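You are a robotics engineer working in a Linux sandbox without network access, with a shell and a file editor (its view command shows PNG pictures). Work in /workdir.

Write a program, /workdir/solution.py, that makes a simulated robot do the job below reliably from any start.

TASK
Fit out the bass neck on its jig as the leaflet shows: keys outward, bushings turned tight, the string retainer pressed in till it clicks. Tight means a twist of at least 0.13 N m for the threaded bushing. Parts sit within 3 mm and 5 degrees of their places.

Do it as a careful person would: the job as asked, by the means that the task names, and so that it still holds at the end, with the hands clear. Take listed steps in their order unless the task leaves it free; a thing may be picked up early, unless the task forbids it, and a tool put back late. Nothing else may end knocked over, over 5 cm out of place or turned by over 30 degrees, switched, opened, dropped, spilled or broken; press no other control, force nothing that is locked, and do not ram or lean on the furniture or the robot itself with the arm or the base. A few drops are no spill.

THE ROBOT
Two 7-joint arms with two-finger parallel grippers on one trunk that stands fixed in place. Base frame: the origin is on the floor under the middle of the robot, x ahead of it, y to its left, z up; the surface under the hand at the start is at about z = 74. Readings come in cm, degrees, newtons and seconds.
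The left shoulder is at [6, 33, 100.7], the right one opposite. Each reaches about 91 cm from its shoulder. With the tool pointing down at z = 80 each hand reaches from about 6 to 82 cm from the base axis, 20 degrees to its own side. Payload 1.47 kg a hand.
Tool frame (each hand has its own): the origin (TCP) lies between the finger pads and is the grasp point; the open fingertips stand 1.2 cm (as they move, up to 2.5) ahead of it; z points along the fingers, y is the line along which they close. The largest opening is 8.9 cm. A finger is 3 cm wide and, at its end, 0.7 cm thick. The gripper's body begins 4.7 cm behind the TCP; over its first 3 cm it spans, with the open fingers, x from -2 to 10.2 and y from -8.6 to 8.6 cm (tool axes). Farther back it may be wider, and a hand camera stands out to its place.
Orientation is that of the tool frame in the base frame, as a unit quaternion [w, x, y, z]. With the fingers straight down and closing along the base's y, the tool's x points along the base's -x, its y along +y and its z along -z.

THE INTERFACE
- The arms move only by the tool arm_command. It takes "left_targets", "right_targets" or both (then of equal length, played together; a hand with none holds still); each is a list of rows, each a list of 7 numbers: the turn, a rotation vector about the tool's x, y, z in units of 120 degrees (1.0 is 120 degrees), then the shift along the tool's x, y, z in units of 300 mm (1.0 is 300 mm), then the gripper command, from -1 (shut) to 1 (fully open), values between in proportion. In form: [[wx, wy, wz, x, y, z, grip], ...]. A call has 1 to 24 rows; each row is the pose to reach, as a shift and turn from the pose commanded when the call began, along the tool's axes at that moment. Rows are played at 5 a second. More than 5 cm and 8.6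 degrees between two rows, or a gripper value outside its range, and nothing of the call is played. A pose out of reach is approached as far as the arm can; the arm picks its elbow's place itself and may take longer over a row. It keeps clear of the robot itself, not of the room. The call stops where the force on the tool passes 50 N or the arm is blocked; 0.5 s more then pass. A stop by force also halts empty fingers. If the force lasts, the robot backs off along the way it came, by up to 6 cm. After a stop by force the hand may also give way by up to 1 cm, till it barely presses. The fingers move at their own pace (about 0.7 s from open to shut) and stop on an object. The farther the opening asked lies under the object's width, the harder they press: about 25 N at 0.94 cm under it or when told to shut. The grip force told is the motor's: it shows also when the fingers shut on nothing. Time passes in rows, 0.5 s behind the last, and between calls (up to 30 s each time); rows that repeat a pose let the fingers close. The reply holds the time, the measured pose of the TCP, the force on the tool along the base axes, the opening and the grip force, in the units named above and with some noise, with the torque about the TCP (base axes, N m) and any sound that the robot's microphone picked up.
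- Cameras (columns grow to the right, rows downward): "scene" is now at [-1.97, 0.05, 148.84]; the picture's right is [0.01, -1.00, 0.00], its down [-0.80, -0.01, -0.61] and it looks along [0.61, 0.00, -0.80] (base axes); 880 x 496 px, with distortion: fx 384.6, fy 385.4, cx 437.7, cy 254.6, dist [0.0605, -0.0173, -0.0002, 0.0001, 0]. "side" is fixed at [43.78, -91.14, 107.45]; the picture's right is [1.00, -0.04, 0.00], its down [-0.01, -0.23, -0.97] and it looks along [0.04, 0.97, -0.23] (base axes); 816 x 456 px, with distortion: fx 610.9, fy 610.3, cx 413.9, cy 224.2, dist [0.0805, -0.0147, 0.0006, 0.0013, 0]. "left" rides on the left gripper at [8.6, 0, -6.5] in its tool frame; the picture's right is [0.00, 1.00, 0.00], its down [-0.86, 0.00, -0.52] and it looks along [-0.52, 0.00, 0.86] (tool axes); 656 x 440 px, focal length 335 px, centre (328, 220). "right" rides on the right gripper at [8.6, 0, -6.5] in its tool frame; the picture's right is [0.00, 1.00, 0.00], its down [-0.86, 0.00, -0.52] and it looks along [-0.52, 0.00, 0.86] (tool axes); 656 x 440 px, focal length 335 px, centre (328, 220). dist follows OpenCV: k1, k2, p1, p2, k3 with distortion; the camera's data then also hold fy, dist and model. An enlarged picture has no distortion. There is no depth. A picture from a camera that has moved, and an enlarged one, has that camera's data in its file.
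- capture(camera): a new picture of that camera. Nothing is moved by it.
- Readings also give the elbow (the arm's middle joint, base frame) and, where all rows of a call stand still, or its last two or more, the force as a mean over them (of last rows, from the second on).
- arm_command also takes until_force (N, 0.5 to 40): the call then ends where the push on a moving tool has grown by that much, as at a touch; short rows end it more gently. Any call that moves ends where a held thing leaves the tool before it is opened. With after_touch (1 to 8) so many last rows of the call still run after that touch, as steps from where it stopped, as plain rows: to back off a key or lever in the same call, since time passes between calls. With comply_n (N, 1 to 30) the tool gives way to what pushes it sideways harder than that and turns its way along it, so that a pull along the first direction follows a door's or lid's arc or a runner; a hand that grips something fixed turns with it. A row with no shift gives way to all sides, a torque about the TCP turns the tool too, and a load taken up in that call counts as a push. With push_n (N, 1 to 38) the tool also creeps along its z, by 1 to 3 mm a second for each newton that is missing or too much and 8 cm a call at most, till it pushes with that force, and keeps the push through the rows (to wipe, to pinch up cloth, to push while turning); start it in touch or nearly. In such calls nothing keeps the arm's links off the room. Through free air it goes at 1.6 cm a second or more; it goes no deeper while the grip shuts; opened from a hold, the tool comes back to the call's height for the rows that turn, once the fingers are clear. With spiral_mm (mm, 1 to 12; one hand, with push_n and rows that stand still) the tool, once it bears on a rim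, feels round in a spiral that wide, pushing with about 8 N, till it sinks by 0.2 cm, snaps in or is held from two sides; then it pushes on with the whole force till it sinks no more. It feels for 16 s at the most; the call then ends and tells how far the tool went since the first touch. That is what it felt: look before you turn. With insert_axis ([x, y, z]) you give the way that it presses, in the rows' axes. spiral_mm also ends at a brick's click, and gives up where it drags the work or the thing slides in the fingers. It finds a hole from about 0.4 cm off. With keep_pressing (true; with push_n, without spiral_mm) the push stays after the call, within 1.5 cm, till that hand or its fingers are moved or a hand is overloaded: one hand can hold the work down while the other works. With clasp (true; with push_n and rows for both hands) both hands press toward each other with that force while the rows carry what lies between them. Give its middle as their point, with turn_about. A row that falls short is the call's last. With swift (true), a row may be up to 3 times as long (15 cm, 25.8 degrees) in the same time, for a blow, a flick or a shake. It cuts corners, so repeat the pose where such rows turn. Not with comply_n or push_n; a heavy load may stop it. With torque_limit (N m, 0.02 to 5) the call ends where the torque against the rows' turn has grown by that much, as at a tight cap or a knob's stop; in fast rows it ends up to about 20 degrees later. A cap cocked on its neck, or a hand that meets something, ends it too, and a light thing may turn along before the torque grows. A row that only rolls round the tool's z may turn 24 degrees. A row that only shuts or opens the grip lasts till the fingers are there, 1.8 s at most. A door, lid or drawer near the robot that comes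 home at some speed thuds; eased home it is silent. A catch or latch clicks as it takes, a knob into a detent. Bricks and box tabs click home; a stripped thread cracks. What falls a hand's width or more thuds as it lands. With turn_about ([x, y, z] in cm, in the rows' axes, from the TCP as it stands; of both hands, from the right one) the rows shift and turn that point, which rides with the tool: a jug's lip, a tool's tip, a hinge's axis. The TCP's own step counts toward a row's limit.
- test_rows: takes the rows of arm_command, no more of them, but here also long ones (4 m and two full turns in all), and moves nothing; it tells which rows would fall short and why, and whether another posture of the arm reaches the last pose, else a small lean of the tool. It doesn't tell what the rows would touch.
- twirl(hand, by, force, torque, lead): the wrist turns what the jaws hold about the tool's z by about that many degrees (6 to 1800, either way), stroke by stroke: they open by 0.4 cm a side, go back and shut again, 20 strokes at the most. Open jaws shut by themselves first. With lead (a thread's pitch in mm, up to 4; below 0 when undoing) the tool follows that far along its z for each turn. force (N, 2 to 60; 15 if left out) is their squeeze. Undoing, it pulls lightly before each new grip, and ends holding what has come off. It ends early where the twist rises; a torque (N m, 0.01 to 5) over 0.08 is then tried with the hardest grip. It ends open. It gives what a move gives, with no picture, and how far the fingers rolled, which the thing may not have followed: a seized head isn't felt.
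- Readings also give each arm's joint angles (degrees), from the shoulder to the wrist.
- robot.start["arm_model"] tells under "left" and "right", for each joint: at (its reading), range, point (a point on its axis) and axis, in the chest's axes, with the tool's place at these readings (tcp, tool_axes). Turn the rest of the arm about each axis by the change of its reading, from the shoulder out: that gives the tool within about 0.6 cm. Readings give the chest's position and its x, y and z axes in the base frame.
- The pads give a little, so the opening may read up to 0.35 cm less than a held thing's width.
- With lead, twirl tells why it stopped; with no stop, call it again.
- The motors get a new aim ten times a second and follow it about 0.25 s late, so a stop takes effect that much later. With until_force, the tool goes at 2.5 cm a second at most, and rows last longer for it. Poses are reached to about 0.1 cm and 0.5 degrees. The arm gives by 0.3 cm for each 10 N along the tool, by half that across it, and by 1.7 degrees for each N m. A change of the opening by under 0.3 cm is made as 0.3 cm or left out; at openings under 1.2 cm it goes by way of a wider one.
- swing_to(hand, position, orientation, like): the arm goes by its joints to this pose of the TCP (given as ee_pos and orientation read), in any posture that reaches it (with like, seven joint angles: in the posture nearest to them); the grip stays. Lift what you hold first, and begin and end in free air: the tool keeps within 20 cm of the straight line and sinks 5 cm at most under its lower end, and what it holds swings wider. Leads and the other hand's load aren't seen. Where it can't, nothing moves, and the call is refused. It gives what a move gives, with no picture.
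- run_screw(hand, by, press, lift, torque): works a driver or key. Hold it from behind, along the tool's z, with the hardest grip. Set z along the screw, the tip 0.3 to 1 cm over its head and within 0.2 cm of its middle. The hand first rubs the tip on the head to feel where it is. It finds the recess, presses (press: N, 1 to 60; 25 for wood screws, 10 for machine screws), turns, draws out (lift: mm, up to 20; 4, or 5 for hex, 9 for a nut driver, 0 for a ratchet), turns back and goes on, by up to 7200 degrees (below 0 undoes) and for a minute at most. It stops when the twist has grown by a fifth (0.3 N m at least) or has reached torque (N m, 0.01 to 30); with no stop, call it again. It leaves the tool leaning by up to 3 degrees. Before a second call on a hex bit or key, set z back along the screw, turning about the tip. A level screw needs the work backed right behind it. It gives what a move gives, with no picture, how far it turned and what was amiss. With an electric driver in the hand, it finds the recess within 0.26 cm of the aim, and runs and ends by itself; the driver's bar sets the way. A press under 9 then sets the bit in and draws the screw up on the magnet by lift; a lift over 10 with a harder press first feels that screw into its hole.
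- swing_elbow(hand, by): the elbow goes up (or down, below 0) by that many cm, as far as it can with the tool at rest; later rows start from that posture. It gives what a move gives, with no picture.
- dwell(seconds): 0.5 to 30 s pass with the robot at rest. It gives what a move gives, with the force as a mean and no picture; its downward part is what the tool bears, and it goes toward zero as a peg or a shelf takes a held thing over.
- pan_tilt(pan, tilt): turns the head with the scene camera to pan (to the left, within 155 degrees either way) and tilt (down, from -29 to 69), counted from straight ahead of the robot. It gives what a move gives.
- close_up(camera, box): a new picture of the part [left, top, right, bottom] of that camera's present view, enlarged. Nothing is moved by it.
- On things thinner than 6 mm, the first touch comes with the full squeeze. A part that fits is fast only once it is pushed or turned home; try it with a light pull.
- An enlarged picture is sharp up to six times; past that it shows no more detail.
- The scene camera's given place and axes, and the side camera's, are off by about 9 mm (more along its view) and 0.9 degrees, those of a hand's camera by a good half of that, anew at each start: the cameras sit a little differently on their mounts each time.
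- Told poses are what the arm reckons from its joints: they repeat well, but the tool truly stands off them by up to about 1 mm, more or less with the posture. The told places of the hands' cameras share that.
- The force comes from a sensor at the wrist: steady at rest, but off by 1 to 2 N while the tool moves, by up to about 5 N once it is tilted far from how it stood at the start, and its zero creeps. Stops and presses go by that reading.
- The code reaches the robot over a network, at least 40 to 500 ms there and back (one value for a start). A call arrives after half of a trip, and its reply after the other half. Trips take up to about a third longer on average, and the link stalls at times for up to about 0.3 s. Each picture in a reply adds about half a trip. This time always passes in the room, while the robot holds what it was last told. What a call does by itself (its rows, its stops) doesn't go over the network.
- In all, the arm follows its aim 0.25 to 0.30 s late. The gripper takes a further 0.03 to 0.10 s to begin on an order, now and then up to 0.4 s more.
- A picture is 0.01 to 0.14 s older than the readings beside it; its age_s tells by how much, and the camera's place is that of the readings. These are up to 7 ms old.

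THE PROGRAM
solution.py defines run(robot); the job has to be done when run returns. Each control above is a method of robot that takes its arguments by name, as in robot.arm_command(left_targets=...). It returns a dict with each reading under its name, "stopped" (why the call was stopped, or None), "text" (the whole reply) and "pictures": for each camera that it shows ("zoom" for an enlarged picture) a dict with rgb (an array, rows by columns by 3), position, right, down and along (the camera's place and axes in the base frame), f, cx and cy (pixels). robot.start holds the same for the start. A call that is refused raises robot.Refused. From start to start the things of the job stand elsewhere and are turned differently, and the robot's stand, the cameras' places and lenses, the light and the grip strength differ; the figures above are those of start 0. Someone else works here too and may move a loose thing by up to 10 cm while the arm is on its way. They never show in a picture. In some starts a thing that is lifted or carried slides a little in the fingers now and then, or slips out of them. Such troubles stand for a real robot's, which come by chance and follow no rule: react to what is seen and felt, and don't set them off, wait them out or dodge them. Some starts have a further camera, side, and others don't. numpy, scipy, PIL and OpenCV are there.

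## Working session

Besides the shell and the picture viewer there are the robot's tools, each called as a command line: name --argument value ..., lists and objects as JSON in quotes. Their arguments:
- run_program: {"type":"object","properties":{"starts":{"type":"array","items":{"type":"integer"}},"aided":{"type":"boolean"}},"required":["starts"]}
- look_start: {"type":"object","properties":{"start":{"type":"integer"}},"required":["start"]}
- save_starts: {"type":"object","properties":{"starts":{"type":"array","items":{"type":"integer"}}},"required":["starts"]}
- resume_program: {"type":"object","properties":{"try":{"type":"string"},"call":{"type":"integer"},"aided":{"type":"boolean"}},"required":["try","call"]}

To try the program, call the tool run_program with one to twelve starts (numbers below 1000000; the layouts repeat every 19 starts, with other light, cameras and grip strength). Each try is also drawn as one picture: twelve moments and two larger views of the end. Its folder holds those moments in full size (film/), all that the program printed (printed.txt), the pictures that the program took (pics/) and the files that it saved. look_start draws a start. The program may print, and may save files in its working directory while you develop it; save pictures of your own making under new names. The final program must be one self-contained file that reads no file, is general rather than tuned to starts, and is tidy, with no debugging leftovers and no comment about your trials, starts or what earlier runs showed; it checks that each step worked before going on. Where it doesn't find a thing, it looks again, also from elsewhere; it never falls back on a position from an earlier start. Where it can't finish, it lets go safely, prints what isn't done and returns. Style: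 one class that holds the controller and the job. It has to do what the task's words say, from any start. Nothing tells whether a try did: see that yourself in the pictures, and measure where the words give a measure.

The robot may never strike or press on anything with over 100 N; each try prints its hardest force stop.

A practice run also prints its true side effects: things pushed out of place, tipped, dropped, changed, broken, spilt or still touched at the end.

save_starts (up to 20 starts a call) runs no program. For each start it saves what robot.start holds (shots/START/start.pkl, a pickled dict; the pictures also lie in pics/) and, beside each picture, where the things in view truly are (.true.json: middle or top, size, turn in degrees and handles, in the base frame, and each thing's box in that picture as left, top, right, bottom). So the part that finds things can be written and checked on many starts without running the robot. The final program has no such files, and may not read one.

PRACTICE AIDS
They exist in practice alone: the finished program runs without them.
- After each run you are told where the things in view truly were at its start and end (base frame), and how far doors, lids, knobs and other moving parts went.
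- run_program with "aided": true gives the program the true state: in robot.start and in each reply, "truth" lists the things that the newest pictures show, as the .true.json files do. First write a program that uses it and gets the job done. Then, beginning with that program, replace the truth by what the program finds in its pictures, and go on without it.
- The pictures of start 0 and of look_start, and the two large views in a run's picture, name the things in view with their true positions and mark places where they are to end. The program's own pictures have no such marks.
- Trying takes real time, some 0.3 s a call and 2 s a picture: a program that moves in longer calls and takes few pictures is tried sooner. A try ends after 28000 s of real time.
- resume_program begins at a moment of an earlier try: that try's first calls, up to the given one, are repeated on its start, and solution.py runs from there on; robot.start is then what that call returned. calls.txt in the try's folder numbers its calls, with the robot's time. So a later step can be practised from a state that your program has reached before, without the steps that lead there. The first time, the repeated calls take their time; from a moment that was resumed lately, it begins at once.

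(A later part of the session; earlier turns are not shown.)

```bash
cd /workdir; cat src/c_vision.py src/c_zgrasps.py
```

```text
# --------------------------------------------------------------------------------- vision

def project(view, points):
    """Pixels of points given in the camera's axes."""
    return view.f * points[..., :2] / np.maximum(points[..., 2:], 0.5) + view.centre


def screened(points, eye, solids, margin):
    """Which points lie in or behind convex solids, grown by the margin, as seen from the eye."""
    hidden = np.zeros(len(points), bool)
    for planes in solids:
        outside = points @ planes[:, :3].T + planes[:, 3] - margin
        rate = (eye - points) @ planes[:, :3].T + 1e-9
        crossing = -outside / rate
        enter = np.where(rate < 0, crossing, 0).max(axis=1)
        hidden |= np.maximum(enter, 0) < np.where(rate > 0, crossing, 1).min(axis=1)
    return hidden


def outline_from(shape, eye):
    """Which edge samples show from the eye, given in the shape's axes."""
    facing = np.einsum("nkj,nj->nk", shape.normals, eye - shape.points) > 0
    shown = (facing[:, 0] != facing[:, 1]) | (facing.all(axis=1) & shape.crisp)
    shown[shown] = ~screened(shape.points[shown], eye, shape.planes, -0.02)
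    return shown


def in_sight(view, points, others=()):
    """Which points (base axes) lie in the picture, clear of the fingers and of other things."""
    pixels = project(view, apply(inv(view.camera), points))
    seen = (pixels > 6).all(axis=1) & (pixels < np.array(view.rgb.shape[1::-1]) - 6).all(axis=1)
    for frame, solids, margin in [(view.tool, view.fingers, 0.12), *others]:
        local = inv(frame)
        seen[seen] = ~screened(apply(local, points[seen]), apply(local, view.camera[:3, 3]), solids, margin)
    return seen


def find_edges(view, pixels, tangents, reach):
    """Search across each edge sample: the edge's offset, normal and strength, in pixels."""
    normals = tangents[:, ::-1] * [-1, 1]
    offsets = np.arange(-reach - 1.0, reach + 2.0)
    grid = (pixels[:, None, None] + normals[:, None, None] * offsets[:, None, None]
            + tangents[:, None, None] * np.array([-2.0, 0.0, 2.0])[:, None])
    grid = grid.astype(np.float32).reshape(len(pixels), -1, 2)
    profile = cv2.remap(view.soft, grid, None, cv2.INTER_LINEAR, borderMode=cv2.BORDER_REPLICATE)
    slope = norm(np.gradient(profile.reshape(len(pixels), -1, 3, 3).mean(axis=2), axis=1), axis=2)
    middle = slope[:, 1:-1]
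    peaks = middle * (middle >= slope[:, :-2]) * (middle >= slope[:, 2:])
    merit = np.sqrt(peaks) * np.exp(-(offsets[1:-1] / reach) ** 2)
    best, index = merit.argmax(axis=1) + 1, np.arange(len(pixels))
    before, peak, after = (slope[index, best + i] for i in (-1, 0, 1))
    fraction = np.clip(0.5 * (before - after) / (before - 2 * peak + after - 1e-9), -1, 1)
    strength = np.clip((peak - 0.08) / 0.25, 0, 1) * (merit.max(axis=1) > 0)
    return offsets[best] + fraction, normals, strength


def align(views, shape, placing, spread, reach, others=()):
    """Fit parameters to the edges in the views.

    placing(parameters, view) gives the shape's pose in the base frame as that view sees it, spread
    is each parameter's expected size and reach the farthest that an edge may be off, in cm.
    Returns the parameters and the share of the model's edges that the pictures bear out.
    """
    spread = np.asarray(spread, float)
    values, support = np.zeros(len(spread)), 0.0
    for distance in [*np.geomspace(reach, 0.06, 6), 0.06]:
        errors, slopes, weights, lengths, scales = [], [], [], [], []
        for view in views:
            frame = placing(values, view)
            shown = outline_from(shape, apply(inv(frame), view.camera[:3, 3]))
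            shown[shown] = in_sight(view, apply(frame, shape.points[shown]), others)
            if shown.sum() < 6:
                continue
            points, to_camera = shape.points[shown], inv(view.camera)
            pixels = project(view, apply(to_camera @ frame, points))
            tangents = project(view, apply(to_camera @ frame, points + 0.01 * shape.tangents[shown])) - pixels
            tangents /= norm(tangents, axis=1, keepdims=True) + 1e-9
            scale = view.f / np.median(apply(to_camera @ frame, points)[:, 2])
            search = int(max(2, round(distance * scale)))
            offsets, normals, strength = find_edges(view, pixels, tangents, search)
            shifted = [project(view, apply(to_camera @ placing(values + change, view), points)) - pixels
                       for change in 1e-2 * np.eye(len(values))]
            errors.append(offsets)
            slopes.append(100 * np.einsum("knj,nj->nk", np.array(shifted), normals))
            lengths.append(shape.lengths[shown])
            weights.append(strength * lengths[-1] / 0.25)
            scales.append(np.full(len(points), max(0.7, search / 4)))
        if not errors:
            return values, 0.0
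        errors, slopes, weights, lengths, scales = map(np.concatenate, (errors, slopes, weights, lengths, scales))
        change = np.zeros(len(values))
        for _ in range(8):
            trust = weights / (scales ** 2 + (errors - slopes @ change) ** 2)
            change = np.linalg.solve(slopes.T @ (slopes * trust[:, None]) + np.diag(spread ** -2),
                                     slopes.T @ (trust * errors) - values / spread ** 2)
        values = values + change
        support = 0.25 * np.sum(weights * (np.abs(errors - slopes @ change) < 2 * scales)) / lengths.sum()
    return values, support


ON_TABLE = (1, 1, 0, 0, 0, 10)


def refine(views, kind, frame, spread=ON_TABLE, reach=0.3, others=(), axes=None):
    """Fit a thing's pose to the views. The spread applies along the axes given, else the base's."""
    free = np.flatnonzero(spread)
    pivot = moved(np.eye(4), *frame[:3, 3]) if axes is None else axes
    rest = inv(pivot) @ frame

    def placing(values, _=None):
        vector = np.zeros(6)
        vector[free] = values
        return pivot @ step(vector) @ rest

    values, support = align(views, SHAPES[kind], placing, np.asarray(spread)[free], reach, others)
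    return placing(values), support


def overhead(view, low, size, z, pitch):
    """The view redrawn on a level grid (rows along x, columns along y), and where it is valid."""
    x, y = np.meshgrid(low[0] + pitch * np.arange(size[0]), low[1] + pitch * np.arange(size[1]), indexing="ij")
    points = np.dstack([x, y, np.full_like(x, z)])
    local = apply(inv(view.camera), points)
    soft = cv2.GaussianBlur(view.soft, (0, 0), 0.3 * pitch * view.f / np.median(local[..., 2]))
    image = cv2.remap(soft, project(view, local).astype(np.float32), None, cv2.INTER_LINEAR,
                      borderMode=cv2.BORDER_REPLICATE)
    coarse = points[::4, ::4]
    valid = in_sight(view, coarse.reshape(-1, 3)).reshape(coarse.shape[:2]).astype(np.float32)
    valid = cv2.resize(cv2.erode(valid, np.ones((3, 3))), size[::-1])
    return image, valid * (local[..., 2] / norm(local, axis=2)) ** 2 / norm(local, axis=2)


def edge_field(views, low, size, z, pitch):
    """Edge directions on a level grid as complex numbers at twice the angle, averaged over views."""
    total, weight = np.zeros(size, np.complex64), np.full(size, 1e-4, np.float32)
    for view in views:
        image, valid = overhead(view, low, size, z, pitch)
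        slope = cv2.Sobel(image, -1, 0, 1, scale=1 / 8) + 1j * cv2.Sobel(image, -1, 1, 0, scale=1 / 8)
        field = (slope ** 2).sum(axis=2)
        total += valid * field / (np.abs(field) + 0.04)
        weight += valid
    field = total / weight
    return cv2.GaussianBlur(field.real, (0, 0), 0.7) + 1j * cv2.GaussianBlur(field.imag, (0, 0), 0.7)


def spot_field(views, low, size, z, pitch, tint):
    """How far small spots stand out from their surroundings in a mix of the log colours, 0 to 1."""
    total, weight = np.zeros(size), np.full(size, 1e-4)
    disc = cv2.getStructuringElement(cv2.MORPH_ELLIPSE, (int(3 / pitch) | 1,) * 2)
    for view in views:
        image, valid = overhead(view, low, size, z, pitch)
        total += valid * np.tanh(4 * cv2.morphologyEx(np.log(image + 1) @ tint, cv2.MORPH_TOPHAT, disc)) ** 2
        weight += valid
    return total / weight


def spot_template(corners, size, pitch):
    """Plus over the solids' footprint and minus in a band round it, with the origin at cell 0."""
    inside = np.zeros(size, np.uint8)
    for solid in corners:
        cells = (solid[:, 1::-1] / pitch + np.array(size[::-1]) // 2) * 16
        cv2.fillConvexPoly(inside, cv2.convexHull(cells.astype(np.int32)), 1, shift=4)
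    distance = cv2.distanceTransform(1 - inside, cv2.DIST_L2, 3) * pitch
    band = (distance > 0.15) & (distance < 0.8)
    return fft.ifftshift(inside / inside.sum() - band / band.sum())


def match(views, kind, resting, low, high, yaws, count, extent=12.0, pitch=0.125):
    """The best poses of a thing that rests in the given way, by correlating outline and tint."""
    shape = SHAPES[kind]
    shown = outline_from(shape, apply(inv(resting), [0.1, 0.1, 500]))
    points, tangents = apply(resting, shape.points), shape.tangents @ resting[:3, :3].T
    shown &= (norm(points[:, :2], axis=1) < extent) & (np.abs(tangents[:, 2]) < 0.5)
    points, tangents, lengths = points[shown], tangents[shown], shape.lengths[shown]
    border = norm(points[:, :2], axis=1).max() + 1.5
    origin = np.asarray(low, float) - border
    size = tuple(fft.next_fast_len(int(n)) for n in (np.asarray(high) + border - origin) / pitch)
    layers = np.round(points[:, 2] / 0.4)
    layers = [layers == n for n in np.unique(layers) if lengths[layers == n].sum() > 0.06 * lengths.sum()]
    spectra = [fft.fft2(edge_field(views, origin, size, points[layer, 2].mean(), pitch)) for layer in layers]
    if kind in TINTS:
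        spots = fft.fft2(spot_field(views, origin, size, points[:, 2].mean(), pitch, TINTS[kind]))
    best, best_yaw = np.full(size, -1.0), np.zeros(size)
    for yaw in yaws:
        turn = np.exp(1j * np.radians(yaw))
        places = (points[:, 0] + 1j * points[:, 1]) * turn / pitch
        values = -((tangents[:, 0] + 1j * tangents[:, 1]) * turn) ** 2 * lengths / lengths.sum()
        total = 0
        for layer, spectrum in zip(layers, spectra):
            template = np.zeros(size, np.complex64)
            cells = places[layer].real.round().astype(int), places[layer].imag.round().astype(int)
            np.add.at(template, cells, values[layer])
            total = total + spectrum * fft.fft2(template).conj()
        if kind in TINTS:
            template = spot_template([apply(pose(yaw=yaw) @ resting, s) for s in shape.solids], size, pitch)
            total = (total + spots * fft.fft2(template).conj()) / 2
        score = fft.ifft2(total).real
        best_yaw[score > best], best = yaw, np.maximum(best, score)
    x, y = np.meshgrid(*(origin[i] + pitch * np.arange(size[i]) for i in range(2)), indexing="ij")
    best[(x < low[0]) | (x > high[0]) | (y < low[1]) | (y > high[1])] = -1
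    found = []
    while len(found) < count and best.max() > 0:
        cell = np.unravel_index(best.argmax(), size)
        found.append((pose(x[cell], y[cell], 0, best_yaw[cell]) @ resting, best[cell]))
        best[np.hypot(x - x[cell], y - y[cell]) < 1.5] = -1
    return found


def candidates(views, kind, low, high, count):
    """Poses and scores of a loose thing in any of the ways that it rests, the best first."""
    _, _, yaws, restings = LOOSE[kind]
    found = [each for resting in restings
             for each in match(views, kind, moved(resting, z=TABLE), low, high, yaws, count)]
    return sorted(found, key=lambda each: -each[1])


def covers(thing, point, margin):
    """Whether a point lies within the margin of a thing's footprint."""
    corners = SHAPES[thing.kind].corners
    if thing.kind == "neck":
        corners = np.r_[corners, level(rectangle(12, 8), 0)]
    outline = cv2.convexHull(apply(thing.pose, corners)[:, :2].astype(np.float32))
    return cv2.pointPolygonTest(outline, (float(point[0]), float(point[1])), True) > -margin


def calibrate(views, jig, along):
    """Fit a hand camera's mount and the jig's pose to views of the jig's part at x = along."""
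    spread = np.array([0.5, 0.5, 0.5, 0.7, 0.7, 0.7, 2, 2, 3])
    marks = level(rectangle(6, 6, along), PLATE_TOP)

    def jig_at(values):
        return jig @ pose(along + values[6], values[7], 0, values[8]) @ pose(-along)

    def placing(values, view):
        return view.camera @ inv(view.tool @ CAMERA_MOUNT @ step(values[:6])) @ jig_at(values)

    def misfit(values):
        misses = [project(view, apply(inv(view.camera) @ placing(values, view), marks))
                  - project(view, apply(inv(view.camera) @ frame, marks)) for view, frame in zip(views, rough)]
        return np.r_[np.ravel(misses) / 4, values / spread]

    middle, yaws = apply(jig, [along, 0, 0])[:2], yaw_of(jig) + np.arange(-3, 4)
    rough = [match([view], "jig", pose(-along, 0, TABLE), middle - 2.5, middle + 2.5, yaws, 1, 8)[0][0]
             for view in views]
    first = least_squares(misfit, np.zeros(9), loss="soft_l1").x
    values, support = align(views, SHAPES["jig"], lambda change, view: placing(first + change, view), spread, 0.3)
    return CAMERA_MOUNT @ step((first + values)[:6]), jig_at(first + values), support


# --------------------------------------------------------------------------------- grasps

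def grasp_at(frame, tips, yaw, width, spare, cost=0.0, lean=0.0, roll=0.0, aside=0.0, exact=True):
    """A grasp from above whose fingertips reach down to a point of a thing.

    Lean turns the tool about its closing line and roll about its x; aside moves it along its x.
    Only an exact grasp serves for fitting the thing; the others serve for moving it.
    """
    dip = 1.3 * abs(np.sin(np.radians(lean))) + width / 2 * abs(np.sin(np.radians(roll)))
    tool = (downward(*apply(frame, tips) + [0, 0, dip], yaw_of(frame) + yaw)
            @ pose(pitch=lean, roll=roll) @ pose(aside, 0, -tip_ahead(width)))
    return SimpleNamespace(tool=tool, width=width, opening=width + spare, exact=exact,
                           cost=cost + abs(lean) / 15 + abs(roll) / 3 + abs(aside))


def grasps(thing):
    """The ways to take a thing as it lies."""
    frame = thing.pose
    if thing.kind == "head":
        return [grasp_at(frame, (0, 0, 2.4), yaw, 0.9, 1.4, abs(wrap(yaw - 90)) / 90, lean)
                for yaw in range(0, 360, 15) for lean in (0, -20, 20)]
    if thing.kind == "neck":
        return [grasp_at(frame, (NECK_BALANCE + off, 0, 0.25), yaw, 4.65, spare, abs(off) / 2 - spare / 4, lean, roll)
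                for off in (0, -2, 2, -4, 4) for yaw in (0, 180) for lean in (0, -15, 15, 30)
                for roll in (0, -6, 6, -12, 12) for spare in (2, 1)]
    if thing.kind == "bushing":
        return [grasp_at(frame, (0, 0, 0.88), yaw, 1.7, spare, -spare / 2, aside=aside, exact=not aside)
                for yaw in range(30, 390, 60) for aside in (0, -0.8, 0.8) for spare in (1.0, 0.5)]
    if thing.kind == "nut":
        return ([grasp_at(frame, (0, 0, 0.72), yaw, 0.6, spare, -spare / 2, aside=aside, exact=not aside)
                 for yaw in (90, 270) for aside in (0, -1.5, 1.5) for spare in (1.2, 0.7)]
                + [grasp_at(frame, (0, 0, 0.3), yaw, 4.4, 1.0, 1, aside=aside, exact=False)
                   for yaw in (0, 180) for aside in (0, -1, 1)])
    return []


def clearance(tool, opening, points):
    """The least distance from the hand to the points."""
    boxes, local = hand_boxes(opening), apply(inv(tool), points)
    return norm(np.maximum(boxes[:, :1] - local, local - boxes[:, 1:]).clip(0), axis=2).min(initial=9)


def box_corners(boxes):
    return np.array([(box[i, 0], box[j, 1], box[k, 2]) for box in boxes for i, j, k in np.ndindex(2, 2, 2)])


def headroom(load, obstacles):
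    """How far the load's points must be raised to pass over the obstacles' points."""
    low, high = load[:, :2].min(axis=0) - 1, load[:, :2].max(axis=0) + 1
    obstacles = obstacles[((obstacles[:, :2] > low) & (obstacles[:, :2] < high)).all(axis=1)]
    pairs = KDTree(load[:, :2]).sparse_distance_matrix(KDTree(obstacles[:, :2]), 1.0, output_type="ndarray")
    overlap = obstacles[pairs["j"], 2] - load[pairs["i"], 2]
    return max(0, overlap.max(initial=-9) + 0.8, TABLE + PLATE_TOP + 0.6 - load[:, 2].min())
```

```bash
cd /workdir; cat src/d_motion.py src/e_finding.py
```

```text
# ------------------------------------------------------------------------- controller and job

class NeckFitter:
    """Drives both arms and does the job. A step that cannot be finished raises RuntimeError."""

    def __init__(self, robot):
        self.robot = robot
        self.state = dict(robot.start)
        self.aim = {hand: self.tool(hand) for hand in HANDS}
        self.opening = {hand: 8.88 for hand in HANDS}
        self.mount = {hand: CAMERA_MOUNT for hand in HANDS}
        self.jig = {}
        self.things = []
        self.ruled_out = []
        self.held = {}

    # ------------------------------------------------------------------------- readings

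    def call(self, control, **arguments):
        reply = getattr(self.robot, control)(**arguments)
        self.state.update(reply)
        return reply

    def tool(self, hand):
        w, x, y, z = self.state[hand + "_orientation"]
        return step([*self.state[hand + "_ee_pos"], *Rotation.from_quat([x, y, z, w]).as_rotvec(degrees=True)])

    def width(self, hand):
        return self.state[hand + "_width"]

    def force(self, hand):
        return np.array(self.state[hand + "_contact_force"])

    # ----------------------------------------------------------------------- kinematics

    def forward(self, hand, joints):
        """The tool's pose at these joint angles, and a point and the axis of each joint."""
        model = self.robot.start["arm_model"][hand]
        frame = np.eye(4)
        frame[:3] = np.c_[np.transpose(self.state["chest axes"]), self.state["chest position"]]
        points, axes = [], []
        for point, axis, turn in zip(model["point"], np.array(model["axis"]), joints - model["at"]):
            points.append(apply(frame, point))
            axes.append(frame[:3, :3] @ axis)
            joint = step([0, 0, 0, *axis / norm(axis) * turn])
            frame = frame @ moved(joint, *(point - apply(joint, point)))
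        tool = np.eye(4)
        tool[:3] = np.c_[np.transpose(model["tool_axes"]), model["tcp"]]
        return frame @ tool, np.array(points), np.array(axes)

    def posture(self, hand, target):
        """The elbow-up joint angles for a tool pose, or None where it is out of reach."""
        x, y, _ = apply(target, [0, 0, -25]) - [6, 33 * SIDE[hand], 0]
        bearing = -np.degrees(np.arctan2(y, x))
        bend = np.interp(np.hypot(x, y), [15, 70], [160, 50])
        joints = np.array([bearing, 100 - 0.75 * bend, 0, bend, 0, 60, wrap(yaw_of(target) + bearing + 180)])
        for _ in range(40):
            tool, points, axes = self.forward(hand, joints)
            miss = between(tool, target)
            miss = np.r_[tool[:3, :3] @ miss[:3], 20 * tool[:3, :3] @ np.radians(miss[3:])]
            if norm(miss) < 0.05:
                joints[6] = wrap(joints[6])
                limits = np.array(self.robot.start["arm_model"][hand]["range"])
                inside = (joints > limits[:, 0] + 8).all() and (joints < limits[:, 1] - 6).all()
                return joints if inside and joints[3] > 36 else None
            jacobian = np.r_[np.cross(axes, tool[:3, 3] - points).T, 20 * axes.T]
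            jacobian[:, 2] = 0
            change = np.degrees(jacobian.T @ np.linalg.solve(jacobian @ jacobian.T + 0.5 * np.eye(6), miss))
            joints += change * min(1, 20 / np.abs(change).max())
        return None

    def first_reachable(self, hand, options):
        """The first of the poses that the hand reaches with its elbow in free air."""
        for target in options:
            joints = self.posture(hand, target)
            if joints is not None and joints[1] > -55 and joints[3] < 160:
                return target
        raise RuntimeError(f"the {hand} hand cannot reach {options[0][:3, 3].round()}")

    # --------------------------------------------------------------------------- motion

    def send(self, hand, poses, **options):
        """Play tool poses as rows, and keep track of the pose that the arm is now told to hold."""
        grip = float(np.clip(self.opening[hand] / 4.44 - 1, -1, 1))
        rows = [between(self.aim[hand], target) for target in poses]
        rows = [[*map(float, row[3:] / 120), *map(float, row[:3] / 30), grip] for row in rows]
        reply = self.call("arm_command", **{hand + "_targets": rows}, **options)
        reached = poses[-1]
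        if reply["stopped"]:
            legs = zip([self.aim[hand], *poses], poses)
            reached = min((a @ step(share * between(a, b)) for a, b in legs for share in np.linspace(0, 1, 21)),
                          key=lambda each: norm(between(each, self.tool(hand)) * [1, 1, 1, 0.1, 0.1, 0.1]))
        miss = between(reached, self.tool(hand))
        astray = norm(miss[:3]) > 0.15 or norm(miss[3:]) > 1
        self.aim[hand] = reached @ step(miss * (1 if astray else 0.25))
        return reply

    def move(self, hand, *targets, pace=4.0, **options):
        """Go along straight lines through the targets, pace cm to a row. False if stopped."""
        poses, start = [], self.aim[hand]
        for target in targets:
            change = between(start, target)
            count = int(np.ceil(max(norm(change[:3]) / pace, norm(change[3:]) / 8, 1e-3)))
            poses += [start @ step(change * (i + 1) / count) for i in range(count)]
            start = target
        poses.append(poses[-1])
        for first in range(0, len(poses), 24):
            if self.send(hand, poses[first:first + 24], **options)["stopped"]:
                return False
        return True

    def grip(self, hand, opening):
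        self.opening[hand] = opening
        self.send(hand, [self.aim[hand]] * 2)
        return self.width(hand)

    def swing(self, hand, target):
        """Take the empty hand to a pose in free air, in the elbow-up posture."""
        joints = self.posture(hand, target)
        if joints is None:
            raise RuntimeError(f"the {hand} hand cannot reach {target[:3, 3].round()}")
        x, y, z, w = Rotation.from_matrix(target[:3, :3]).as_quat()
        self.call("swing_to", hand=hand, position=target[:3, 3].tolist(),
                  orientation=[float(v) for v in (w, x, y, z)], like=joints.tolist())
        self.aim[hand] = self.tool(hand)

    def rise(self, hand):
        """Draw the hand straight up into free air."""
        if self.aim[hand][2, 3] < TABLE + FREE_AIR - 1.5:
            self.move(hand, at_height(self.aim[hand], TABLE + FREE_AIR))

    def travel(self, hand, target):
        """Take the empty hand to a pose by way of free air, with the other hand out of its way."""
        self.park(OTHER[hand])
        self.rise(hand)
        low = target[2, 3] < TABLE + FREE_AIR - 1.5
        self.swing(hand, at_height(target, TABLE + FREE_AIR) if low else target)
        if low and not self.move(hand, target):
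            raise RuntimeError(f"the {hand} hand met something on its way down")

    def park(self, hand):
        rest = downward(32, 45 * SIDE[hand], TABLE + 28, 120 * SIDE[hand])
        if norm(between(self.tool(hand), rest)[:3]) > 1:
            self.rise(hand)
            self.swing(hand, rest)

    # -------------------------------------------------------------------------- pictures

    def look(self, hand, point=None, span=None):
        """A picture from a hand camera, enlarged round a point so that it is span cm high."""
        if point is None:
            picture = self.call("capture", camera=hand)["pictures"][hand]
        else:
            x, y, depth = apply(inv(self.tool(hand) @ self.mount[hand]), point)
            half = np.array([328, 220]) * np.clip(335 * span / depth / 440, 1 / 6, 1)
            middle = np.clip([328 + 335 * x / depth, 220 + 335 * y / depth], half, [656, 440] - half)
            box = [int(round(v)) for v in (*middle - half, *middle + half)]
            picture = self.call("close_up", camera=hand, box=box)["pictures"]["zoom"]
        axes = Rotation.from_matrix(np.c_[picture["right"], picture["down"], picture["along"]]).as_matrix()
        tool = self.tool(hand)
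        tool[:3, :3] = axes @ CAMERA_MOUNT[:3, :3].T
        return SimpleNamespace(
            hand=hand, tool=tool, camera=tool @ self.mount[hand], rgb=picture["rgb"], f=picture["f"],
            centre=np.array([picture["cx"], picture["cy"]]) - 0.5,
            soft=cv2.GaussianBlur(np.sqrt(picture["rgb"].astype(np.float32)), (0, 0), 0.9),
            fingers=[box_planes(*box) for box in hand_boxes(self.width(hand))[:-1]])

    def look_down(self, hand, x, y):
        """A picture straight down, with the given place amid the part that the fingers leave free."""
        options = [pose(x, y, TABLE + 36, yaw * SIDE[hand] + 90, roll=180) @ pose(y=5) @ inv(CAMERA_MOUNT)
                   for yaw in (180, 135, 90, 45)]
        self.travel(hand, self.first_reachable(hand, options))
        return self.look(hand)

    def look_at(self, hand, point, yaw, height, span, aside=0.0):
        """An enlarged picture of a point, with the fingers pointing down from a height above it."""
        options = [downward(*point, yaw + turn) @ pose(pitch=lean) @ pose(0.6 * height - 4.7, aside, -height)
                   for lean in (0, 15, -15) for turn in (0, 40, -40, 80, -80)]
        self.travel(hand, self.first_reachable(hand, options))
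        return self.look(hand, point, span)

    # --------------------------------------------------------------------------- finding

    def find_jig(self):
        """Find the jig, then calibrate each hand's camera on the end of it that lies nearer."""
        for x, y in ((58, 17), (44, 17), (72, 17), (58, -5), (58, 35)):
            view = self.look_down("left", x, y)
            found = match([view], "jig", pose(z=TABLE), (x - 18, y - 25), (x + 18, y + 25), range(-111, -68, 3), 1)
            if found and found[0][1] > 0.6:
                break
        else:
            raise RuntimeError("the jig was not found")
        jig = refine([view], "jig", found[0][0])[0]
        for hand, along in (("left", 0), ("right", CRADLE)):
            point, side = apply(jig, [along, 0, PLATE_TOP]), SIDE[hand]
            views = [self.look_at(hand, point, yaw * side, height, 13, aside * side)
                     for yaw, height, aside in ((200, 18, 8), (200, 13, -8), (110, 13, 0), (20, 13, 8), (20, 20, -8))]
            self.mount[hand], jig, support = calibrate(views, jig, along)
            if support < 0.5:
                raise RuntimeError(f"the {hand} camera could not be calibrated")
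            self.jig[hand] = jig
        self.things.append(SimpleNamespace(kind="jig", pose=self.jig["left"], fixed=True))

    def on_jig(self, along, across):
        return apply(self.jig["left"], [along, across, 0])[:2]

    def loose(self, kind):
        return [thing for thing in self.things if thing.kind == kind and not thing.fixed]

    def missing(self, kind):
        return LOOSE[kind][0] - sum(thing.kind == kind for thing in self.things)

    def survey(self):
        """Find every loose thing afresh, looking from further places while any is missing."""
        rounds = ([("left", -12, -9), ("left", -3, 11), ("left", 13, -9), ("right", 37, -9), ("right", 33, 11)],
                  [("right", 44, 0), ("right", 24, -4), ("left", 2, -14), ("left", -20, 4), ("left", 14, 8)])
        corners = apply(self.jig["left"], WORK_AREA)[:, :2]
        views = []
        for places in rounds:
            views += [self.look_down(hand, *self.on_jig(along, across)) for hand, along, across in places]
            self.things = [thing for thing in self.things if thing.fixed]
            for kind in LOOSE:
                self.spot(views, kind, corners.min(axis=0), corners.max(axis=0))
            if not any(self.missing(kind) for kind in LOOSE if kind != "board"):
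                return

    def spot(self, views, kind, low, high):
        """Add the missing things of a kind that the views show."""
        for frame, score in candidates(views, kind, low, high, 25) if self.missing(kind) else []:
            taken = any(covers(thing, frame[:3, 3], 0.3) for thing in self.things if thing.kind != "board")
            known_false = any(kind == other and apart(frame, place) < 1 for other, place in self.ruled_out)
            if self.missing(kind) and score > LOOSE[kind][1] and not taken and not known_false:
                self.things.append(SimpleNamespace(kind=kind, pose=frame, fixed=False))

    def screens(self, *left_out):
        """The known things that may hide an edge, for the fitting functions."""
        return [(thing.pose, SHAPES[thing.kind].planes, 0.08) for thing in self.things
                if not any(thing is each for each in left_out)]

    def inspect(self, hand, thing):
        """Look at a small part from near by and correct its pose. Returns the view."""
        view = self.look_at(hand, thing.pose[:3, 3], 70 * SIDE[hand], 13, SPANS[thing.kind] + 2, 4)
        place = thing.pose[:2, 3]
        starts = [thing.pose] + [frame for frame, _ in candidates([view], thing.kind, place - 2, place + 2, 1)]
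        frame, support = max((refine([view], thing.kind, start, others=self.screens(thing)) for start in starts),
                             key=lambda fit: fit[1])
        if support < 0.3:
            self.ruled_out.append((thing.kind, thing.pose))
            raise RuntimeError(f"the {thing.kind} is not where it was seen")
        thing.pose = frame
        return view
```

```bash
cd /workdir; cat src/f_handling.py src/g_job.py dev/log.py dev/ov.py dev/data.py
```

```text
    # -------------------------------------------------------------------------- handling

    def obstacles(self, *left_out):
        """Points on all known things, and on a fence round the work area that stands for the rest."""
        (left, near, _), (right, far, _) = WORK_AREA
        rails = [np.linspace(a, b, 60) for z in (3, 6, 9) for a, b in (
            ((left - 5, near, z), (left - 5, far, z)), ((right + 5, near, z), (right + 5, far, z)),
            ((left, far + z / 2, z), (right, far + z / 2, z)))]
        return np.vstack([apply(self.jig["left"], np.vstack(rails)),
                          *(apply(thing.pose, SHAPES[thing.kind].points) for thing in self.things
                            if not any(thing is each for each in left_out))])

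    def choose_grasp(self, hands, thing, goals, exact=True):
        """The best grasp with which a hand can take the thing and bring it to one of the goals.

        Returns the grasp, which names its hand and its goal, or None.
        """
        obstacles = self.obstacles(thing)
        options = [grasp for grasp in grasps(thing) if grasp.exact or not exact]
        obstacles = obstacles[norm(obstacles[:, :2] - options[0].tool[:2, 3], axis=1) < 18]
        for grasp in options:
            grasp.room = clearance(grasp.tool, grasp.opening, obstacles)
            grasp.cost += 4 * max(0, 0.6 - grasp.room)
        for grasp in sorted(options, key=lambda each: each.cost):
            for hand in hands:
                if grasp.room > 0.08 and self.within_reach(hand, grasp.tool):
                    for goal in goals:
                        if self.within_reach(hand, goal @ inv(thing.pose) @ grasp.tool):
                            grasp.hand, grasp.goal = hand, goal
                            return grasp
        return None

    def within_reach(self, hand, tool):
        """Whether the hand reaches a pose and the free air above it, with wrist roll to spare."""
        postures = [self.posture(hand, target) for target in (tool, at_height(tool, TABLE + FREE_AIR))]
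        return all(joints is not None and abs(joints[6]) < 150 for joints in postures)

    def take(self, thing, grasp, views):
        """Check the thing's pose from over the grasp, grip it and lift it a little."""
        hand, hold, others = grasp.hand, inv(thing.pose) @ grasp.tool, self.screens(thing)
        self.opening[hand] = grasp.opening
        self.travel(hand, moved(grasp.tool, z=4))
        view = self.look(hand, apply(grasp.tool, [0, 0, 2]), SPANS[thing.kind])
        frame, _ = refine([*views, view], thing.kind, thing.pose, reach=0.25, others=others)
        thing.pose, support = refine([view], thing.kind, frame, reach=0.1, others=others)
        if support < 0.3:
            raise RuntimeError(f"the {thing.kind} has moved")
        if not self.move(hand, thing.pose @ hold, until_force=5):
            raise RuntimeError(f"the fingers met something over the {thing.kind}")
        self.grip(hand, 0)
        held = inv(self.tool(hand)) @ thing.pose
        self.held[hand] = SimpleNamespace(thing=thing, width=grasp.width,
                                          pose=moved(held, y=inv(hold)[1, 3] - held[1, 3]))
        self.move(hand, moved(self.aim[hand], z=1.5), pace=1)
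        self.check_hold(hand)

    def check_hold(self, hand):
        held = self.held[hand]
        if not -0.4 < self.width(hand) - held.width < 0.25:
            raise RuntimeError(f"the {held.thing.kind} is not properly in the fingers")

    def sight_held(self, hand):
        """Measure how the held thing sits in the fingers. Returns the view."""
        self.check_hold(hand)
        held = self.held[hand]
        kind, expected = held.thing.kind, self.tool(hand) @ held.pose
        view = self.look(hand, apply(self.tool(hand), [1, 0, 2.5]), SPANS[kind])
        frame, support = refine([view], kind, expected, (0.1, 0.1, 0, 0, 0, 2), 0.15)
        slipped = refine([view], kind, expected, (0.4, 0.1, 0.4, 1, 8, 8), 0.4, axes=view.tool @ pose(z=2))
        if slipped[1] > support + 0.08:
            frame, support = slipped
        if support < 0.25:
            raise RuntimeError(f"the {kind} has slipped in the fingers")
        held.pose, held.thing.pose = inv(view.tool) @ frame, frame
        return view

    def carry(self, hand, goal):
        """Bring the held thing to a pose, just high enough to clear what lies on the way."""
        held, start = self.held[hand], self.aim[hand]
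        target = goal @ inv(held.pose)
        joints, now = self.posture(hand, target), self.state[hand + "_joint angles"]
        if joints is None:
            raise RuntimeError(f"the {hand} hand cannot bring the {held.thing.kind} to its place")
        turn = joints[6] - now[6] - joints[0] + now[0]
        turn += wrap(yaw_of(target) - yaw_of(start) - turn)
        shift, lean = target[:3, 3] - start[:3, 3], between(start, pose(yaw=-turn) @ target)[3:]
        count = int(np.ceil(max(norm(shift) / 2.5, (abs(turn) + norm(lean)) / 7, 1)))
        path = []
        for share in np.arange(count + 1) / count:
            frame = pose(yaw=share * turn) @ start @ step([0, 0, 0, *share * lean])
            path.append(moved(frame, *(start[:3, 3] + share * shift - frame[:3, 3])))
        load = np.r_[apply(held.pose, SHAPES[held.thing.kind].points), box_corners(hand_boxes(held.width))]
        obstacles = self.obstacles(held.thing)
        lifts = [headroom(apply(frame, load), obstacles) for frame in path]
        lifts = [max(lift - 1.5 * max(0, abs(i - k) - 1) for k, lift in enumerate(lifts)) for i in range(len(path))]
        if not self.move(hand, *(moved(frame, z=lift) for frame, lift in zip(path, lifts)), target, pace=3):
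            raise RuntimeError(f"the {held.thing.kind} met something on its way")
        self.check_hold(hand)

    def release(self, hand, spare=1.0):
        """Open the fingers a little and draw them up. Returns the thing."""
        held = self.held.pop(hand)
        held.thing.pose = self.tool(hand) @ held.pose
        self.grip(hand, self.width(hand) + spare)
        self.move(hand, moved(self.aim[hand], z=3), pace=1.5)
        return held.thing

    def height_over(self, hand, goal):
        return (self.tool(hand) @ self.held[hand].pose)[2, 3] - goal[2, 3]

    def lower(self, hand, goal, start, force=4):
        """Lower the held thing from a height over its goal till it touches. Returns its height then."""
        target = goal @ inv(self.held[hand].pose)
        self.move(hand, moved(target, z=start), pace=1.5)
        self.move(hand, moved(target, z=-0.3), pace=0.25, until_force=force)
        return self.height_over(hand, goal)

    def insert(self, hand, locate, depth):
        """Put the held thing into a seat of that depth, trying round about while it lands on the rim.

        locate(view) gives the thing's seated pose. Returns that pose.
        """
        for offset in [(0, 0), (0, 0), *circle(0.05, count=6), *circle(0.1, count=8)]:
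            goal = locate(self.sight_held(hand))
            if self.lower(hand, moved(goal, *offset), depth + 0.3) < 0.6 * depth:
                return goal
        raise RuntimeError(f"the {self.held[hand].thing.kind} did not go in")

    def free_places(self, thing):
        """Poses on the open bench between the hands to which the thing might be moved, the best first."""
        obstacles = KDTree(self.obstacles(thing)[:, :2])
        places = [self.on_jig(along, across) for along in range(0, 30, 2) for across in (-15, -13, -11, -9, 9, 11)]
        needed = 3.5 if thing.kind != "head" else 7
        places.sort(key=lambda place: abs(place[1] - 2) / 30 + place[0] / 60 - min(obstacles.query(place)[0], needed))
        resting = moved(thing.pose, *-thing.pose[:3, 3] * [1, 1, 0])
        return [pose(*place, 0, turn) @ resting for place in places[:4] for turn in (0, 60, -60, 120, -120, 180)]

    def move_into_the_open(self, thing):
        """Set a thing down, with either hand, where both hands can get at it."""
        grasp = self.choose_grasp(HANDS, thing, self.free_places(thing), exact=False)
        if grasp is not None:
            view = self.inspect(grasp.hand, thing)
            grasp = self.choose_grasp([grasp.hand], thing, self.free_places(thing), exact=False)
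        if grasp is None:
            raise RuntimeError(f"neither hand can get at the {thing.kind}")
        self.take(thing, grasp, [view])
        self.carry(grasp.hand, moved(grasp.goal, z=2.4))
        self.lower(grasp.hand, grasp.goal, 0.6)
        self.release(grasp.hand)

    def fetch(self, hand, kind, goals):
        """Have a hand take a loose part that it can bring to one of the goals. Returns that goal."""
        thing = min(self.loose(kind), key=lambda each: apart(each.pose, goals[0]))
        for _ in range(3):
            if self.choose_grasp([hand], thing, goals):
                view = self.inspect(hand, thing)
                grasp = self.choose_grasp([hand], thing, goals)
                if grasp:
                    self.take(thing, grasp, [view])
                    return grasp.goal
            self.move_into_the_open(thing)
        raise RuntimeError(f"the {hand} hand cannot get at the {kind}")

    # --------------------------------------------------------------------------- the job

    def fixed(self, kind):
        return [thing for thing in self.things if thing.kind == kind and thing.fixed]

    def resight(self, view, kind):
        """The pose of the jig or the fitted neck as this view shows it."""
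        thing = self.fixed(kind)[0]
        return refine([view], kind, thing.pose, (0.1, 0.1, 0, 0, 0, 0.2), 0.15, self.screens(thing))[0]

    def fit_head(self, x, y):
        """Put a machine head into a pocket, its key pointing away from the jig's middle line."""
        seat = pose(x, y, POCKET_FLOOR, 0 if y < 0 else 180)
        goal = self.fetch("left", "head", [self.jig["left"] @ seat])
        self.carry("left", moved(goal, z=1.4))
        goal = self.insert("left", lambda view: self.resight(view, "jig") @ seat, PLATE_TOP - POCKET_FLOOR)
        thing = self.release("left")
        thing.pose, thing.fixed = goal, True

    def fit_neck(self):
        """Lower the neck over the posts, with its heel in the cradle."""
        neck = self.loose("neck")[0]
        grasp = self.choose_grasp(HANDS, neck, [self.jig["left"] @ pose(z=NECK_SEAT)])
        if grasp is None:
            raise RuntimeError("neither hand can get at the neck")
        hand = grasp.hand
        goal = self.jig[hand] @ pose(z=NECK_SEAT)
        self.take(neck, grasp, [])
        self.sight_held(hand)
        self.carry(hand, moved(goal, z=4.5))
        self.sight_held(hand)
        self.lower(hand, goal, 4.2)
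        self.look(hand)
        self.release(hand)
        view = self.look_at("left", goal[:3, 3], 90, 13, 14)
        neck.pose, _ = refine([view], "neck", goal, (0.3, 0.3, 0.3, 2, 2, 1), others=self.screens(neck))
        neck.fixed = True

    def work(self):
        self.find_jig()
        self.survey()
        for x, y in POSTS:
            self.fit_head(x, y)
        self.fit_neck()


def run(robot):
    NeckFitter(robot).work()


# ---- dev hooks
import pickle, time, os, traceback
np.set_printoptions(precision=2, suppress=True, linewidth=200)
DEV = SimpleNamespace(n=0, pic=0, f=None, truth={})
_call, _refine, _look = NeckFitter.call, refine, NeckFitter.look
def call(self, control, **a):
    DEV.f = self; DEV.n += 1
    r = _call(self, control, **a)
    for t in r.get('truth', []): DEV.truth[(t['name'], tuple(t['centre']))] = t
    if control in ('capture', 'close_up'): return r
    h = a.get('hand') or ('left' if 'left_targets' in a else 'right')
    T = self.tool(h)
    o = {k: v for k, v in a.items() if k not in ('left_targets', 'right_targets', 'hand', 'position', 'orientation', 'like')}
    import sys
    who = '<'.join(sys._getframe(i).f_code.co_name for i in (2, 3, 4) if sys._getframe(i - 1).f_code.co_name != 'run' and sys._getframe(i).f_code.co_name not in ('send','w')) if True else ''
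    print('#%d %.0fs %s %s %s n=%d' % (DEV.n, r['time'], who, control[:5], h[0], len(a.get(h + '_targets', []))), o or '', T[:3, 3], 'yaw %.1f tilt %.1f w %.2f' % (yaw_of(T), angle(T[:3, 2], [0, 0, -1]), r[h + '_width']), 'F', r[h + '_contact_force'],
          'q', np.round(r[h + '_joint angles']).astype(int).tolist(), 'M', r[h + '_wrist_torque'], (r['stopped'] or '').replace('the force on the tool changed by as much as was asked','TOUCH').split('; the commanded pose')[0])
    extra = [l for l in r['text'].split('\n') if not l.startswith(('time', 'left_', 'right_', 'chest', 'head pan', 'truth')) and len(l) < 500 and l.strip() and l.strip() != str(r['stopped']).strip()]
    ks = [k for k in r if not k.startswith(('left_', 'right_', 'left joints', 'right joints', 'stopped in')) and k not in ('time', 'stopped', 'text', 'pictures', 'truth', 'chest position', 'chest axes', 'head pan, tilt')]
    if ks: print('    ', {k: r[k] for k in ks})
    return r
def look(self, hand, point=None, span=None):
    v = _look(self, hand, point, span); DEV.pic += 1; v.n = DEV.n
    d = dict(vars(v)); del d['soft']; pickle.dump(d, open('v%03d.pkl' % DEV.n, 'wb'))
    return v
def refine(views, kind, frame, spread=ON_TABLE, reach=0.3, others=(), axes=None):
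    T, s = _refine(views, kind, frame, spread, reach, others, axes)
    import sys
    d = between(frame, T) if axes is None else np.r_[(inv(axes) @ T)[:3, 3] - (inv(axes) @ frame)[:3, 3], axes[:3, :3].T @ frame[:3, :3] @ between(frame, T)[3:]]
    print('   fit', sys._getframe(1).f_code.co_name, kind, [v.n for v in views], 'sup %.2f' % s, T[:3, 3], 'yaw %.1f' % yaw_of(T), 'd', d)
    pickle.dump(dict(kind=kind, frame=frame, T=T, spread=spread, reach=reach, others=others, axes=axes, views=[v.n for v in views]), open('f%03d_%s_%d.pkl' % (DEV.n, kind, len([f for f in os.listdir('.') if f.startswith('f%03d_' % DEV.n)])), 'wb'))
    return T, s
NeckFitter.call, NeckFitter.look = call, look
def dump(f):
    pickle.dump(dict(mount=f.mount, jig=f.jig, things=f.things, held=f.held, opening=f.opening), open('state%03d.pkl' % DEV.n, 'wb'))
def wrapm(name):
    fn = getattr(NeckFitter, name, None)
    if fn is None: return
    def w(self, *a, **k):
        dump(self); print('==', name, a, 'call', DEV.n)
        out = fn(self, *a, **k)
        if name == 'survey': print('   things', [(t.kind, t.pose[:2, 3].round(1).tolist(), round(yaw_of(t.pose))) for t in self.things if not t.fixed])
        if name == 'find_jig': print('   jig', [(J[:2, 3], round(float(yaw_of(J)), 2), between(CAMERA_MOUNT, self.mount[h])) for h, J in self.jig.items()])
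        dump(self)
        return out
    setattr(NeckFitter, name, w)
for _n in ('find_jig', 'survey', 'fit_head', 'fit_neck', 'fit_bushing', 'fit_nut', 'fit_retainer'): wrapm(_n)
_run = run
def run(robot):
    import sys, io
    real = sys.stdout; sys.stdout = open('log.txt', 'w', buffering=1); t = time.time()
    try: (globals().get('dev_run') or _run)(robot)
    except Exception: traceback.print_exc(file=sys.stdout)
    finally: sys.stdout.close(); sys.stdout = real
    L = open('log.txt').read().split('\n')
    print('real %.0fs' % (time.time() - t), '|'.join(l[:150] for l in L if l and not l.startswith(('#', '  ', '==')))[-600:])
def restore(robot, path):
    f = NeckFitter(robot); s = pickle.load(open(path, 'rb')); vars(f).update(s); DEV.n = int(path[-7:-4]); return f
# ov.py rundir out cols w item...   item = fit file prefix (f045_head_0) or view (v045)
from data import *
R=sys.argv[1]; R=R if '/' in R else glob.glob('/workdir/runs/%03d_start%s'%(int(R.split(':')[0]),R.split(':')[1] if ':' in R else '*'))[0]
ims=[]
for it in sys.argv[4:]:
    for f in sorted(glob.glob(R+'/'+it+'*.pkl')):
        d=pickle.load(open(f,'rb'))
        if it[0]=='v': im=d['rgb'].copy()
        else:
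            v=mk(pickle.load(open(R+'/v%03d.pkl'%d['views'][-1],'rb'))); im=draw(v,d['kind'],d['T'],others=d['others'])
        cv2.putText(im,f.split('/')[-1][:-4],(4,16),0,.55,(255,255,0)); ims.append(im)
tile(ims,'/tmp/a.png',int(sys.argv[2]),int(sys.argv[3]))
import sys; sys.path.insert(0,'/workdir')
from lib import *
import pickle,time,glob
np.set_printoptions(precision=2,suppress=True,linewidth=200)
def mk(v):
    v=SimpleNamespace(**v); v.soft=cv2.GaussianBlur(np.sqrt(v.rgb.astype(np.float32)), (0, 0), 0.9); return v
def load(f):
    d=pickle.load(open(f,'rb')); d['V']={k:mk(v) for k,v in d['V'].items()}; return d
def tile(ims,f,cols=3,w=656):
    ims=[cv2.resize(i,(w,int(w*i.shape[0]/i.shape[1])),interpolation=cv2.INTER_AREA) for i in ims]
    h=max(i.shape[0] for i in ims); ims=[np.pad(i,((0,h-i.shape[0]),(0,0),(0,0))) for i in ims]
    while len(ims)%cols: ims.append(0*ims[0])
    cv2.imwrite(f,np.vstack([np.hstack(ims[i:i+cols]) for i in range(0,len(ims),cols)])[...,::-1])
def draw(v,kind,T,im=None,others=(),col=(255,0,0),r=10):
    im=v.rgb.copy() if im is None else im; sh=SHAPES[kind]
    s=outline_from(sh,apply(inv(T),v.camera[:3,3])); s[s]=in_sight(v,apply(T,sh.points[s]),others)
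    for p in project(v,apply(inv(v.camera)@T,sh.points[s])): cv2.circle(im,(int(p[0]*16),int(p[1]*16)),r,col,-1,cv2.LINE_AA,4)
    return im
NAMES={'machine head':'head','threaded bushing':'bushing','bone nut':'nut','string retainer':'retainer','bass neck':'neck','bushing board':'board'}
def true_pose(t):
    k=NAMES[t['name']]; x,y,z=t['centre']; T=pose(x,y,t['foot_top_z'][0],t['yaw'])
    if k=='head': T=T@pose(0,2.15)
    if k=='neck': T=T@pose(-18.25)
    if k=='retainer': T=pose(x,y,z,t['yaw'])
    return k,T
def full(f):
    d=load(f); c=pickle.load(open(f.replace('data','cal'),'rb'))
    for v in d['V'].values(): v.camera=v.tool@(c['ml'] if v.hand=='left' else c['mr'])
    d['J']=c['J']; d['true']=[true_pose(t) for t in d['T'] if t['name'] in NAMES]
    return d
```

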